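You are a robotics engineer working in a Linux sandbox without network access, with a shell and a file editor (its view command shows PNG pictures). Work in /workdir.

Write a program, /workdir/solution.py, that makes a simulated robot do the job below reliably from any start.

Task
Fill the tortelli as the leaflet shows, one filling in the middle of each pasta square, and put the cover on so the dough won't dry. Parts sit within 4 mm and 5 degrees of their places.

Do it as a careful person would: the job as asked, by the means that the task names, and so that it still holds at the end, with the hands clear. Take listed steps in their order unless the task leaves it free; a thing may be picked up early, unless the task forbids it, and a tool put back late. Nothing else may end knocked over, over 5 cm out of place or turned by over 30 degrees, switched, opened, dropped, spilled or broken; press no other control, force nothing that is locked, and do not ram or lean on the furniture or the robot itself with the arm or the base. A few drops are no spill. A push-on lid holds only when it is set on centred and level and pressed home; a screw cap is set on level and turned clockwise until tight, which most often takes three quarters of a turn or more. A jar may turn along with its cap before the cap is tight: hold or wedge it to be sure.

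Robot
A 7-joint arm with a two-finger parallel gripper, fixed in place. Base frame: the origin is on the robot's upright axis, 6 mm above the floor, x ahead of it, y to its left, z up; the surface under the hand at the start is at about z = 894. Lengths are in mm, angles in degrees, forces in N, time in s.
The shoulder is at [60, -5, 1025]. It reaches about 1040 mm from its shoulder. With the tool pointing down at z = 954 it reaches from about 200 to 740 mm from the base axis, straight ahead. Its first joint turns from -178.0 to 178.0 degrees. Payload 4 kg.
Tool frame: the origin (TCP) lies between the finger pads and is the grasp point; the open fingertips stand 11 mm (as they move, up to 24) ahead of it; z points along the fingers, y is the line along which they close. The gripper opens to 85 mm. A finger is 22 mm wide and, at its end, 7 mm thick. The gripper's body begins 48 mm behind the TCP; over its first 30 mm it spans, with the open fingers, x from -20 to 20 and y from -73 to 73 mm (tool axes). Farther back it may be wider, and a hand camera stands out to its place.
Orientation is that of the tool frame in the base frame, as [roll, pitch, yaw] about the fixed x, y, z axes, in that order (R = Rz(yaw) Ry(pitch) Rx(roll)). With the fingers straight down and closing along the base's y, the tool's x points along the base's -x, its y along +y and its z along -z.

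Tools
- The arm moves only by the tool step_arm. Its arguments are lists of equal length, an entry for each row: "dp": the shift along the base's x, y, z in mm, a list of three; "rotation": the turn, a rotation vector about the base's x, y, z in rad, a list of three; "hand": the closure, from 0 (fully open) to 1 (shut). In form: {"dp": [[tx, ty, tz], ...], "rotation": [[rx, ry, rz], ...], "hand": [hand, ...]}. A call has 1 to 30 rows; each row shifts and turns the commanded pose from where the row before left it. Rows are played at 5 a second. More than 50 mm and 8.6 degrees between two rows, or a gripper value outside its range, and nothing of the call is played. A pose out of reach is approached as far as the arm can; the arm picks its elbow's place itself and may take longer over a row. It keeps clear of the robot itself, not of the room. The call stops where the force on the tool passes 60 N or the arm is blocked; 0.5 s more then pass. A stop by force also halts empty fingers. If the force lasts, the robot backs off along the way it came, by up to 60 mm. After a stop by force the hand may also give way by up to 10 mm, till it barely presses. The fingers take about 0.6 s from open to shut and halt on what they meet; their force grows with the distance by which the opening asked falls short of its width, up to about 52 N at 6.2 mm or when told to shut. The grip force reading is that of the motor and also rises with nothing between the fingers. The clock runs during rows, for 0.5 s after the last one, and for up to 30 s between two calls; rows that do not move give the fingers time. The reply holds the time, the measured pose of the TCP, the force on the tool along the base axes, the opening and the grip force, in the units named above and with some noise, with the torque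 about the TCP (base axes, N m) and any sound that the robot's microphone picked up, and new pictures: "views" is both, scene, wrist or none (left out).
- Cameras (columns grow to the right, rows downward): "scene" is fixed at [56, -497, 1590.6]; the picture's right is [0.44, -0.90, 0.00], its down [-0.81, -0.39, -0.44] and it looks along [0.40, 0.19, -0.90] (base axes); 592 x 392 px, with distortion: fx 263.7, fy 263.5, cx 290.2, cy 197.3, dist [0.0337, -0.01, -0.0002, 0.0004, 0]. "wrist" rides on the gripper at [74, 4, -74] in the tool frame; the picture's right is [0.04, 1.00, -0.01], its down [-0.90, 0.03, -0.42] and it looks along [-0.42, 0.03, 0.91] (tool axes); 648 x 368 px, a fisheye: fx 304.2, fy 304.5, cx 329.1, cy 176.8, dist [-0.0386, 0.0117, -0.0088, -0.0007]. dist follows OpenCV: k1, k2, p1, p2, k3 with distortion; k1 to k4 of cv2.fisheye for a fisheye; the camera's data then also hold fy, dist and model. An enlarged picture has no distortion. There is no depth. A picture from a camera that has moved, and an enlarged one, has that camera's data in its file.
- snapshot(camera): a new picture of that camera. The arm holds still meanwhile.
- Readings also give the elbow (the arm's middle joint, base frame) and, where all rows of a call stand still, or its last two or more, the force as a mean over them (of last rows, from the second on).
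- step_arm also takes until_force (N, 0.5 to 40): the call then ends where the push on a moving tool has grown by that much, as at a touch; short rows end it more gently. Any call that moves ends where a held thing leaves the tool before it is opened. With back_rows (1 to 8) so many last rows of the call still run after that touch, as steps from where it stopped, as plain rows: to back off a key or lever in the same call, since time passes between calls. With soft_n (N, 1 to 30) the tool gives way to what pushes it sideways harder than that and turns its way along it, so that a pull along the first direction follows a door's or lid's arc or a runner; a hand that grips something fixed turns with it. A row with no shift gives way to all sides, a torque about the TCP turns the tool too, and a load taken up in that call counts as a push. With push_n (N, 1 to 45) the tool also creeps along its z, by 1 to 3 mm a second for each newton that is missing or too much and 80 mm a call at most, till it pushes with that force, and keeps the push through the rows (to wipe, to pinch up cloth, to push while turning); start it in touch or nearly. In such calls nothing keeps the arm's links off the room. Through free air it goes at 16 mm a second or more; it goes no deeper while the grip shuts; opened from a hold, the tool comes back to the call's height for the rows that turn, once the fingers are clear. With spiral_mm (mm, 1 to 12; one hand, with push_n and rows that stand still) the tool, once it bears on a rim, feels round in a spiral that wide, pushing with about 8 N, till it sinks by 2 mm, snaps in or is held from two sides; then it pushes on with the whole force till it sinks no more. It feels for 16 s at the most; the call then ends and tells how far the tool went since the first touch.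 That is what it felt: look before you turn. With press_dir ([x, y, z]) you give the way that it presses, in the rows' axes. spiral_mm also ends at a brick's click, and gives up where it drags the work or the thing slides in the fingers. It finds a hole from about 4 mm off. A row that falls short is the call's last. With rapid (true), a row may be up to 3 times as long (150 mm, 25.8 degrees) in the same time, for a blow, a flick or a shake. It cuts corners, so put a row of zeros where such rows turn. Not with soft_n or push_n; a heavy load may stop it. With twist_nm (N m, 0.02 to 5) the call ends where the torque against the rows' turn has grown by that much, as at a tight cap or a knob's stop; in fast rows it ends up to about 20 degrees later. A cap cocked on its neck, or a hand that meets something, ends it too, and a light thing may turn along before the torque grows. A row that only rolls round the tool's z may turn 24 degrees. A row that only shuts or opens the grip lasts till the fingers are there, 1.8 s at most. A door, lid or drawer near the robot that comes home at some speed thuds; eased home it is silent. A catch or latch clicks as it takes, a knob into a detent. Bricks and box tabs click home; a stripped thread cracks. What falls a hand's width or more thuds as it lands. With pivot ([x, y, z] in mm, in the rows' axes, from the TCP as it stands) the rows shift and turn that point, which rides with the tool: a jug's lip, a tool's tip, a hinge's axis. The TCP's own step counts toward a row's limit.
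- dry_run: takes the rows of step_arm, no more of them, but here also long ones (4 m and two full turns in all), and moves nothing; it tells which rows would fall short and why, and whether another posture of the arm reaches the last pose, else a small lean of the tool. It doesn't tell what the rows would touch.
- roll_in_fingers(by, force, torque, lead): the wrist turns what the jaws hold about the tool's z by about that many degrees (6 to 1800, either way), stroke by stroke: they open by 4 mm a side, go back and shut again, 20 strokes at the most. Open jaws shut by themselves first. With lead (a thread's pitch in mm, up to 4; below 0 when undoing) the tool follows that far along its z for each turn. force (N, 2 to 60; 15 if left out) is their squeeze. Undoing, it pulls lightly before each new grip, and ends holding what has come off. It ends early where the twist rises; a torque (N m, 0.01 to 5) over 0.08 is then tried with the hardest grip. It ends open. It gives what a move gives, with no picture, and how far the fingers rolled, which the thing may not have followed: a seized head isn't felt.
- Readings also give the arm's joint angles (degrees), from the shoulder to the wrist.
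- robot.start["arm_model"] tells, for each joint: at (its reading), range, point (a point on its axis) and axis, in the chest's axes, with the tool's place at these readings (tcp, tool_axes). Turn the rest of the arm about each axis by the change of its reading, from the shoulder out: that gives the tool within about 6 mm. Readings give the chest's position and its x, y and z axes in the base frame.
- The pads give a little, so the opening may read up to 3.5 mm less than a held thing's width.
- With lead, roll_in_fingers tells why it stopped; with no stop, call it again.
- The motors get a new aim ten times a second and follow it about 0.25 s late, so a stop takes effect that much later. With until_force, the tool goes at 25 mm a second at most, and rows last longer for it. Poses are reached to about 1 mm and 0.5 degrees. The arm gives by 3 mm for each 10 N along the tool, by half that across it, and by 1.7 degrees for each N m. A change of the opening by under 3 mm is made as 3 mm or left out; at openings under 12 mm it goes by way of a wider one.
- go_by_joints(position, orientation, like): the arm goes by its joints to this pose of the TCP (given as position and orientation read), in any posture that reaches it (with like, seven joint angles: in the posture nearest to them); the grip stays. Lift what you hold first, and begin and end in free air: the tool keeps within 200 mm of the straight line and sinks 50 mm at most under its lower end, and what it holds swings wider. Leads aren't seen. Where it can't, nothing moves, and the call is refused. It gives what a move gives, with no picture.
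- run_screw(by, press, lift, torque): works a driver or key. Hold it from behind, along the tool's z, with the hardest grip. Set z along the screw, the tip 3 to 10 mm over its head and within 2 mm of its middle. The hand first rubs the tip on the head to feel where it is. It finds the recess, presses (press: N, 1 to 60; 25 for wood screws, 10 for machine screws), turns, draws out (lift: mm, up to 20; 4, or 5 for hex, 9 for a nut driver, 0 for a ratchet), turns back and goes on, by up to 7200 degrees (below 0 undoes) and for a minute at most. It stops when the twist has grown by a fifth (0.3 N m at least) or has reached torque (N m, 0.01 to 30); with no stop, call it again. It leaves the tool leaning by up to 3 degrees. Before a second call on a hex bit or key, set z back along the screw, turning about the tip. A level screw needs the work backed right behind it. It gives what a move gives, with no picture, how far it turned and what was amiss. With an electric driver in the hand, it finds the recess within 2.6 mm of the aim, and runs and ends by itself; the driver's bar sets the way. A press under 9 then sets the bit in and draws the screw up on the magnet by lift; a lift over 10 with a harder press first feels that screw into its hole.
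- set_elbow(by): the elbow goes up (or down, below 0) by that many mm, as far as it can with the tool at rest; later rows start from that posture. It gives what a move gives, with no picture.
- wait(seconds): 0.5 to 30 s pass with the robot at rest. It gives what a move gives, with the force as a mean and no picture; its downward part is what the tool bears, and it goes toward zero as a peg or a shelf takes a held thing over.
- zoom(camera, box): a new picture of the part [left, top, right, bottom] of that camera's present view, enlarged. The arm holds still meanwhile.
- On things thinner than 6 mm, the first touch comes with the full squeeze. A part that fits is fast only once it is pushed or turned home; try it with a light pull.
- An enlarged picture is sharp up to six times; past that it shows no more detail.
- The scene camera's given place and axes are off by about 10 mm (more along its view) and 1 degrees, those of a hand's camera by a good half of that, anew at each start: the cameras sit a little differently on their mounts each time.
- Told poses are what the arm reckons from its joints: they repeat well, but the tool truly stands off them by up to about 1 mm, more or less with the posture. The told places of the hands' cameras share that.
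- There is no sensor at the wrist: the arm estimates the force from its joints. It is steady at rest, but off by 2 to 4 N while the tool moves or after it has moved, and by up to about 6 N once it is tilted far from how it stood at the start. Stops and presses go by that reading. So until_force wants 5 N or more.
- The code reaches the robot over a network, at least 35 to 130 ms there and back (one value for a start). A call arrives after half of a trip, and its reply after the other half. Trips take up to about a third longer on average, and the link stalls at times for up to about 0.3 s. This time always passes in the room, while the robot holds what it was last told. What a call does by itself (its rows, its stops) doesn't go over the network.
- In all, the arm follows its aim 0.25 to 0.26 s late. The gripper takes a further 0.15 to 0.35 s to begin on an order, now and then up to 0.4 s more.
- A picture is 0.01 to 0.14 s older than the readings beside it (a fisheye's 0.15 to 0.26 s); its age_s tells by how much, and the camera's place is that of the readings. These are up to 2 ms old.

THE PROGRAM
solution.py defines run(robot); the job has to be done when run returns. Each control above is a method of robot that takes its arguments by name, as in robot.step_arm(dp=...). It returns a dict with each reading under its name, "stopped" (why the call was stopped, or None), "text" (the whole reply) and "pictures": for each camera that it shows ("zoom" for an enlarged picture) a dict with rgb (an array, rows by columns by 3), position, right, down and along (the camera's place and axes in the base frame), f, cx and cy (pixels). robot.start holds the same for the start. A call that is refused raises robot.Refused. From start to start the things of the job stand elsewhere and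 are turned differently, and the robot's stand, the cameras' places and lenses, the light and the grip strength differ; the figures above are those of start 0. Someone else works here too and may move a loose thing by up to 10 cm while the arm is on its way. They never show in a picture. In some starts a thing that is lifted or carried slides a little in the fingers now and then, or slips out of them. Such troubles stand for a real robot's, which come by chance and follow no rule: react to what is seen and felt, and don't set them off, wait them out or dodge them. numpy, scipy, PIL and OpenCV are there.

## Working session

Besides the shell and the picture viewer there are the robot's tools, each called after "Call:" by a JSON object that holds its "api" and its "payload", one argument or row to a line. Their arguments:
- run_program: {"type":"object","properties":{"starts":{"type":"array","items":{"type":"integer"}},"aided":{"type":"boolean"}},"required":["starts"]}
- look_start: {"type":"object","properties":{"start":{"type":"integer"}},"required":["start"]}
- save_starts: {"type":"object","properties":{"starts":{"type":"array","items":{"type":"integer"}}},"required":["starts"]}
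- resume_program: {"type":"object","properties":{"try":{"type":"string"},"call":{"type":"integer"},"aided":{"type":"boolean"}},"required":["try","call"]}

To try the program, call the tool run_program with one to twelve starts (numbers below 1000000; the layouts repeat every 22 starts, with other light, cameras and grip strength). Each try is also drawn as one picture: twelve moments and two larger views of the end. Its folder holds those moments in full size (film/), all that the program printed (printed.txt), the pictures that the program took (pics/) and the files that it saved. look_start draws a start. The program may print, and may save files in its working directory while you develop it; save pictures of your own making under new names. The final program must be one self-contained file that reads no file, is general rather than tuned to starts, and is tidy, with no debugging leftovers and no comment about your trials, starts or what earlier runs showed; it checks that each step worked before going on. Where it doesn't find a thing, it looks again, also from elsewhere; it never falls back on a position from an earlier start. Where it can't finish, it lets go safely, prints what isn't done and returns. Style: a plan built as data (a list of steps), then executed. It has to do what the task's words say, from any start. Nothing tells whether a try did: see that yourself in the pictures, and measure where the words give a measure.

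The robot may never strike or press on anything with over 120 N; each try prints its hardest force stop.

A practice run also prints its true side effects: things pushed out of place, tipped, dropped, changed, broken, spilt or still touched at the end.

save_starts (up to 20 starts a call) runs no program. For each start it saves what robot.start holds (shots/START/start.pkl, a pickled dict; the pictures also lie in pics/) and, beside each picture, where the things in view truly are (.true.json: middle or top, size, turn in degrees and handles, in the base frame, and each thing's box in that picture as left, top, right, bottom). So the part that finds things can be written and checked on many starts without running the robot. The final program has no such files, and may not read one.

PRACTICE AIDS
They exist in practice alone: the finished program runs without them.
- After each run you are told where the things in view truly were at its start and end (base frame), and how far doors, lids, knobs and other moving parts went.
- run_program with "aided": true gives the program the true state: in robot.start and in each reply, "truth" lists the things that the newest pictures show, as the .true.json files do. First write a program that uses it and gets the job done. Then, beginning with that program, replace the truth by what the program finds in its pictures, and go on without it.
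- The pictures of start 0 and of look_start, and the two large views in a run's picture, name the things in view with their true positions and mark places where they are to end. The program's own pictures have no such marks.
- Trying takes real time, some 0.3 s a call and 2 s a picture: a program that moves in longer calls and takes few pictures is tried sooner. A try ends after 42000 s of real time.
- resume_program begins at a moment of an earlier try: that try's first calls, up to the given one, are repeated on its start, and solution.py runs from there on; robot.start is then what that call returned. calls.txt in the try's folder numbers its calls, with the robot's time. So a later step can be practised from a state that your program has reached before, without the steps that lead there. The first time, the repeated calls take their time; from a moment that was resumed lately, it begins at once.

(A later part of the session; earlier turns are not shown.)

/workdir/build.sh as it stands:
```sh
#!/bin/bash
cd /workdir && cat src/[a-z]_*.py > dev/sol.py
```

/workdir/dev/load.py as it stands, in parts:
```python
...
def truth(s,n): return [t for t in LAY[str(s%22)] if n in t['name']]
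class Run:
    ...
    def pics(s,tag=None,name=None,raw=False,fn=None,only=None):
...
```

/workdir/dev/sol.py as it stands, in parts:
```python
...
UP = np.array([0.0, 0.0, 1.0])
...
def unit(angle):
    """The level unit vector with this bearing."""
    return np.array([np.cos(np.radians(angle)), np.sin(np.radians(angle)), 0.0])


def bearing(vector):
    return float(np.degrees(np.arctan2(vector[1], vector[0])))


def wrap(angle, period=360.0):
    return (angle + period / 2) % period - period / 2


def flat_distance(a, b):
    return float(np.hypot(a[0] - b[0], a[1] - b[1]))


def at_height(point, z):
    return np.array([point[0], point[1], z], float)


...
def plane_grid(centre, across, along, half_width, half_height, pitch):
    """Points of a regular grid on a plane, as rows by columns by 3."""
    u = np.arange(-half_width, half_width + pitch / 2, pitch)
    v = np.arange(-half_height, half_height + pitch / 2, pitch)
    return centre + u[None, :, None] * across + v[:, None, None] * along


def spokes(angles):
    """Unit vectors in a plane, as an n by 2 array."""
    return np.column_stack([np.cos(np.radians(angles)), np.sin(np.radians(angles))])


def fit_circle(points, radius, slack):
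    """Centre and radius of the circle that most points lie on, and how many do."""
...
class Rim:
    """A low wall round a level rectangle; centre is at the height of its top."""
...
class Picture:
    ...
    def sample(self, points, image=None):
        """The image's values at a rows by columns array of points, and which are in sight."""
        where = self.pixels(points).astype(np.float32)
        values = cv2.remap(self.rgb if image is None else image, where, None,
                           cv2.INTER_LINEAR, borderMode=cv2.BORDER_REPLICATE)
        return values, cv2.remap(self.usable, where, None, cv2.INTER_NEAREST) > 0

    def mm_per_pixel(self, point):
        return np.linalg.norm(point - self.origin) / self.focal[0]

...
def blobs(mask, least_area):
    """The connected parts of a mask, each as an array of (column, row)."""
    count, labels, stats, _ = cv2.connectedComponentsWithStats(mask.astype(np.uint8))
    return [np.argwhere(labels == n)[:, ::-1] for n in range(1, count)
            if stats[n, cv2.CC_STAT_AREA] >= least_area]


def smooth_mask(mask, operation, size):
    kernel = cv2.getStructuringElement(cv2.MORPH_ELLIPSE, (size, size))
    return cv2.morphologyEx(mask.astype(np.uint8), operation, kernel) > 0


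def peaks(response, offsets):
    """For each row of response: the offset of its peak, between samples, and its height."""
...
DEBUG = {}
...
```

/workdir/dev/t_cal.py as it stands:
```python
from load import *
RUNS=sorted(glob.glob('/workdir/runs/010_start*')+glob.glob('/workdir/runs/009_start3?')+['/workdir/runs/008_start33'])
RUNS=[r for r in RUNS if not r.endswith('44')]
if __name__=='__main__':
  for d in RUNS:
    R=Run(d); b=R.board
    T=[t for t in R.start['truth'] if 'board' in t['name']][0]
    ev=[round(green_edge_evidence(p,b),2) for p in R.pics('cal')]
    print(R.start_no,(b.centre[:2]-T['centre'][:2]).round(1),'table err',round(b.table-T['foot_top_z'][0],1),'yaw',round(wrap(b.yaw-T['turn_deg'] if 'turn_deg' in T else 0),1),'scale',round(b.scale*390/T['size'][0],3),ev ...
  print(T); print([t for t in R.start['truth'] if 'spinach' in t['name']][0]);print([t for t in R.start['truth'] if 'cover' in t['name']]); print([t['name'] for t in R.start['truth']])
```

View /workdir/view/a.png

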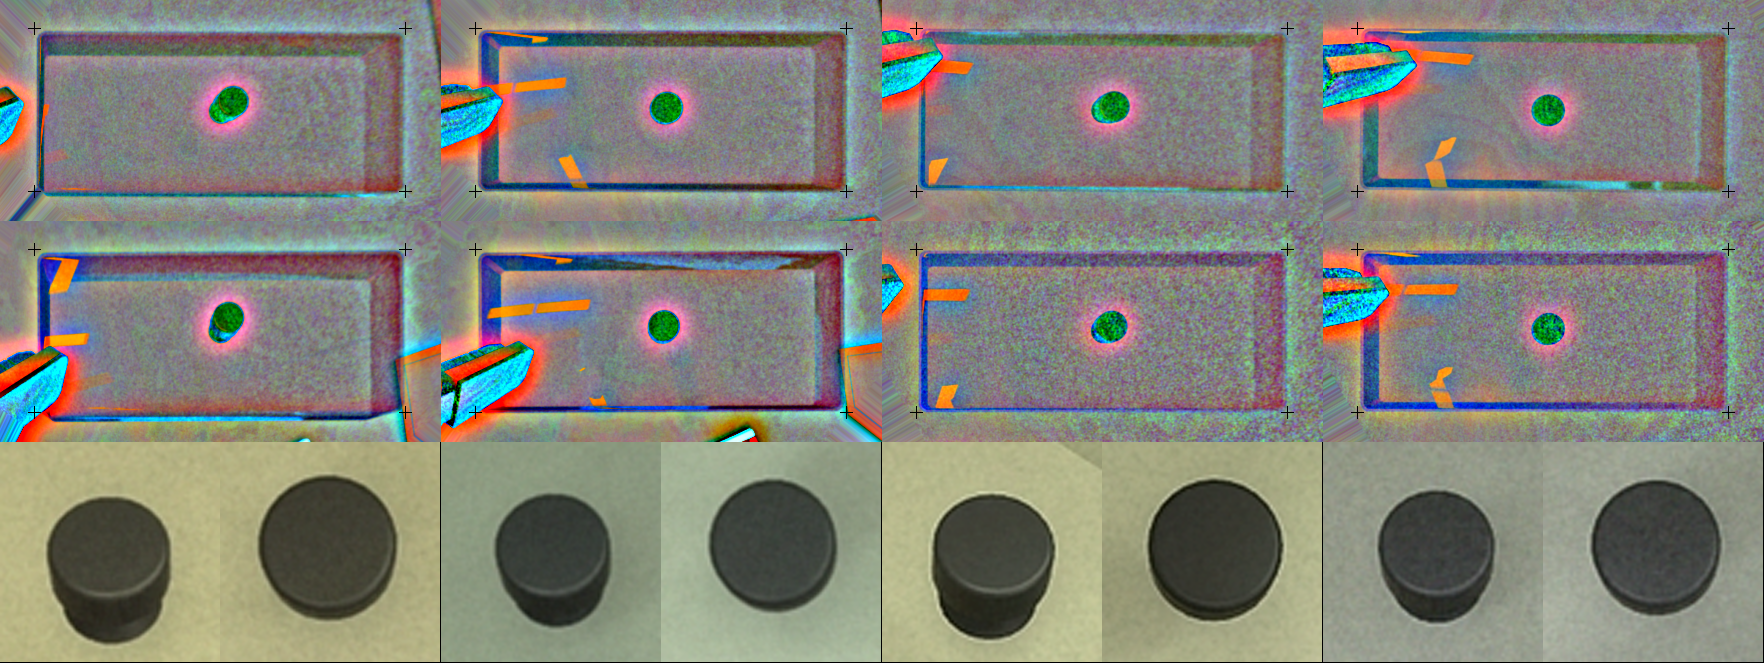

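```bash
cd /workdir && cat > src/f_cover.py <<'E'
# ----------------------------------------------------------------- the cover

COVER_HALF = np.array([185.5, 81.5])
COVER_TOP, KNOB_TOP, KNOB_RADIUS = 37.0, 68.5, 14.6


@dataclass
class Cover:
    """knob is the middle of the knob's top; the cover's length runs along yaw."""
    knob: np.ndarray
    yaw: float
    scale: float

    @property
    def rim(self):
        top = self.knob - (KNOB_TOP - COVER_TOP) * self.scale * UP
        return Rim(top, self.yaw, COVER_HALF * self.scale, COVER_HALF[1] * self.scale)


def fit_knob(picture, guess, radius):
    """Centre and radius of a dark knob's top near guess, taken to be at its height; or None.

    Only the far side of the knob's outline belongs to its top.
    """
    steps = np.arange(0.4, 1.6, 0.02) * radius
    for _ in range(3):
        away = bearing(guess - picture.origin)
        directions = spokes(away + np.arange(-100, 101, 5))
        level = directions @ np.eye(2, 3)
        colours, seen = picture.sample(guess + steps[:, None] * level[:, None])
        light = colours.mean(2) / (colours[:, :8].mean() + 8)
        found, strength = peaks(gaussian_filter1d(light, 2, axis=1, order=1), steps)
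        clear = seen[np.arange(len(seen)), np.searchsorted(steps[:-3], found) + 2]
        clear &= strength > 0.02
        if clear.sum() < 22:
            return None
        shift, size, agreeing = fit_circle(found[clear, None] * directions[clear], radius,
                                           0.6 * picture.mm_per_pixel(guess))
        guess = guess + at_height(shift, 0)
    return (guess, size) if agreeing >= 22 and 0.8 < size / radius < 1.35 else None


def dark_spots(picture, z, radius):
    """Where a knob's top could be, supposed at height z; the darkest places first."""
    pitch, reach = 2.5, 2.2 * (picture.origin[2] - z)
    points = plane_grid(at_height(picture.origin, z - radius / 2), unit(0), unit(90),
                        reach, reach, pitch)
    values, seen = picture.sample(points, picture.tints)
    window = cv2.getStructuringElement(cv2.MORPH_ELLIPSE, (int(4 * radius / pitch) | 1,) * 2)
    darkness = cv2.morphologyEx(values[..., 0], cv2.MORPH_BLACKHAT, window) * seen
    spots = []
    for blob in blobs(smooth_mask(darkness > 0.35, cv2.MORPH_OPEN, 5), 2 * (radius / pitch) ** 2):
        rows, columns = blob[:, 1], blob[:, 0]
        if np.ptp(blob, axis=0).max() * pitch < 6 * radius:
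            spots.append((-darkness[rows, columns].mean(),
                          at_height(points[rows, columns].mean(0), z)))
    return [place for _, place in sorted(spots, key=lambda spot: spot[0])]


def cover_yaw(picture, knob, scale):
    """The yaw at which faint straight edges frame a knob best, and how well they do."""
    reach = 230
    top = knob - (KNOB_TOP - COVER_TOP) * scale * UP
    values, seen = picture.sample(
        plane_grid(top, scale * unit(0), scale * unit(90), reach, reach, 1.0), picture.tints)
    values = cv2.GaussianBlur(values * np.float32([1, 5, 3]), (0, 0), 1.2)
    seen = cv2.erode(seen.astype(np.uint8), np.ones((7, 7)))[..., None]
    slopes = [np.gradient(values, axis=axis) * seen for axis in (1, 0)]
    piece = 32

    def side(normal, half_across, half_along):
        count = int(1.8 * half_along / piece)
        outward, along = spokes([normal, normal + 90])
        where = (reach + (half_across + np.arange(-12, 13))[None, :, None] * outward
                 + np.arange(-count * piece / 2, count * piece / 2, 2)[:, None, None] * along)
        slope = sum(share * cv2.remap(image, where.astype(np.float32), None, cv2.INTER_LINEAR)
                    for share, image in zip(outward, slopes))
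        pieces = np.clip(slope, -0.04, 0.04).reshape(count, piece // 2, -1, 3).mean(1)
        return np.tanh((pieces ** 2).sum(2) / 0.04 ** 2).sum(0).max()

    def framing(yaw):
        return sum(side(yaw + turn, *COVER_HALF[::-1 if turn % 180 else 1])
                   for turn in (0, 90, 180, 270))

    rough = np.array([framing(yaw) for yaw in range(180)])
    yaws = rough.argmax() + np.arange(-1.5, 1.55, 0.1)
    fine = gaussian_filter1d([framing(yaw) for yaw in yaws], 2, mode="nearest")
    DEBUG.update(second=np.roll(rough,-rough.argmax())[15:-15].max()-np.median(rough))
    return float(yaws[fine.argmax()]), float(fine.max() - np.median(rough))


E
./build.sh; cd dev; cat > t_cov.py <<'E'
from t_cal import *
for d in RUNS:
    R=Run(d); b=R.board; s=b.scale; c=truth(R.start_no,'cover')[0]; o=f'{R.start_no}'
    z=b.table+KNOB_TOP*s
    for p in R.pics('over')+R.pics('cover')[1:]:
        o+=' |'
        for k in dark_spots(p,z,KNOB_RADIUS*s):
            f=fit_knob(p,k,KNOB_RADIUS*s)
            if not f: o+=' x' if flat_distance(k,c['centre'])>30 else ' MISS'; continue
            t=time.time();y,sc=cover_yaw(p,f[0],s);t=time.time()-t
            if flat_distance(k,c['centre'])>30: o+=f' F{sc:.1f}'; continue
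            e=f[0]-c['centre']
            o+=f" {e[0]:.1f},{e[1]:.1f} r{f[1]/s:.2f} y{wrap(y-c['yaw'],180):.1f} s{sc:.1f}/{DEBUG['second']:.1f}"
    print(o,round(z-c['foot_top_z'][1],1))
print(t)
E
python t_cov.py
```

```text
33 | -2.1,3.7 r14.13 y0.5 s13.6/2.1 x | -1.0,2.3 r14.06 y0.4 s11.0/3.4 | -1.1,2.2 r13.89 y-0.2 s9.9/3.3 x 1.4
34 | -0.9,1.9 r14.20 y0.2 s23.4/2.0 | 0.9,1.1 r14.28 y0.6 s20.9/2.1 x x | 0.4,0.8 r14.32 y0.5 s22.0/2.5 x 0.6
36 | -0.1,0.6 r14.24 y0.6 s18.1/2.3 | 0.7,0.5 r14.22 y0.5 s12.8/2.4 | 0.1,0.3 r14.27 y0.4 s16.6/2.6 -0.1
26 | 0.2,-0.5 r13.83 y-0.4 s21.9/3.4 x | -0.6,0.7 r14.22 y0.0 s22.3/3.8 | -0.0,0.3 r14.21 y-0.1 s20.3/3.2 x x x | -0.4,0.2 r14.22 y-0.2 s22.2/3.2 x x 0.1
35 | x x 0.3,0.1 r14.25 y0.0 s14.6/1.3 F1.7 x x F1.7 x F3.1 x F4.5 x F1.7 | -0.2,-0.0 r14.30 y-0.1 s21.2/2.4 | 0.3,-0.3 r14.27 y-0.2 s15.8/3.5 x | -0.2,-0.3 r14.28 y0.1 s19.4/3.6 x -0.2
37 | -1.6,1.3 r14.08 y0.5 s10.5/4.8 x x F1.3 x | -1.5,0.6 r14.11 y0.6 s15.6/4.5 x | -0.0,0.4 r13.99 y0.3 s14.8/3.7 x | -0.1,-0.1 r14.19 y0.6 s15.0/3.8 x -0.3
38 | 2.0,0.3 r14.35 y-0.4 s16.9/3.9 x x x | 2.6,0.4 r14.29 y0.2 s21.8/3.8 | 0.4,0.5 r14.20 y-0.4 s20.1/4.3 | 0.3,0.3 r14.20 y-0.1 s20.8/4.2 0.1
39 | -0.7,0.5 r13.70 y0.1 s14.6/2.2 F2.5 x x | -2.0,-0.3 r14.18 y0.0 s20.6/1.9 | -0.8,0.2 r14.14 y0.1 s18.8/1.4 | -1.0,-0.2 r14.27 y0.0 s20.9/1.1 0.0
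40 | -0.4,1.4 r13.92 y-0.2 s12.9/2.7 x F1.9 x F1.6 | -1.0,0.6 r14.10 y-0.1 s19.2/2.3 | -0.4,0.0 r14.10 y-0.1 s15.1/2.5 | -0.7,-0.1 r14.20 y0.1 s17.5/2.6 0.9
41 | -0.8,0.6 r14.27 y-0.3 s16.9/3.4 x F1.7 x x x | -1.7,0.7 r14.23 y-0.3 s22.2/4.1 | -0.2,0.3 r14.27 y-0.5 s18.9/2.7 x | -1.0,0.2 r14.29 y-0.5 s21.1/3.1 x 0.8
42 | -0.4,0.4 r13.83 y-0.4 s15.1/2.4 x x | -0.1,0.1 r14.29 y-0.2 s21.4/2.5 | 0.5,1.1 r14.04 y-0.5 s16.5/2.1 x | -0.3,0.8 r14.25 y0.0 s20.2/2.5 x -0.3
43 | -0.3,0.1 r13.39 y-1.0 s8.4/3.5 F2.1 | -1.3,0.4 r14.13 y-0.2 s21.8/3.5 x x | -1.0,-0.0 r14.14 y-0.3 s19.7/2.9 x x | -1.5,-0.0 r14.21 y-0.2 s21.4/3.2 x 0.3
46 | 1.7,-0.0 r13.60 y0.2 s7.4/2.8 x | 0.5,-0.1 r14.24 y0.6 s19.9/3.0 x | 0.6,-0.1 r14.16 y0.5 s15.3/2.7 | -0.4,0.5 r14.22 y0.6 s18.5/2.9 x -0.6
51 | -2.0,0.3 r13.66 y-0.2 s7.4/1.5 x x | -2.5,0.3 r14.08 y0.4 s15.8/2.1 | -1.7,-0.4 r14.04 y0.4 s11.3/3.6 | -2.7,0.2 r14.07 y0.4 s12.2/3.5 -0.8
0.15056276321411133
```

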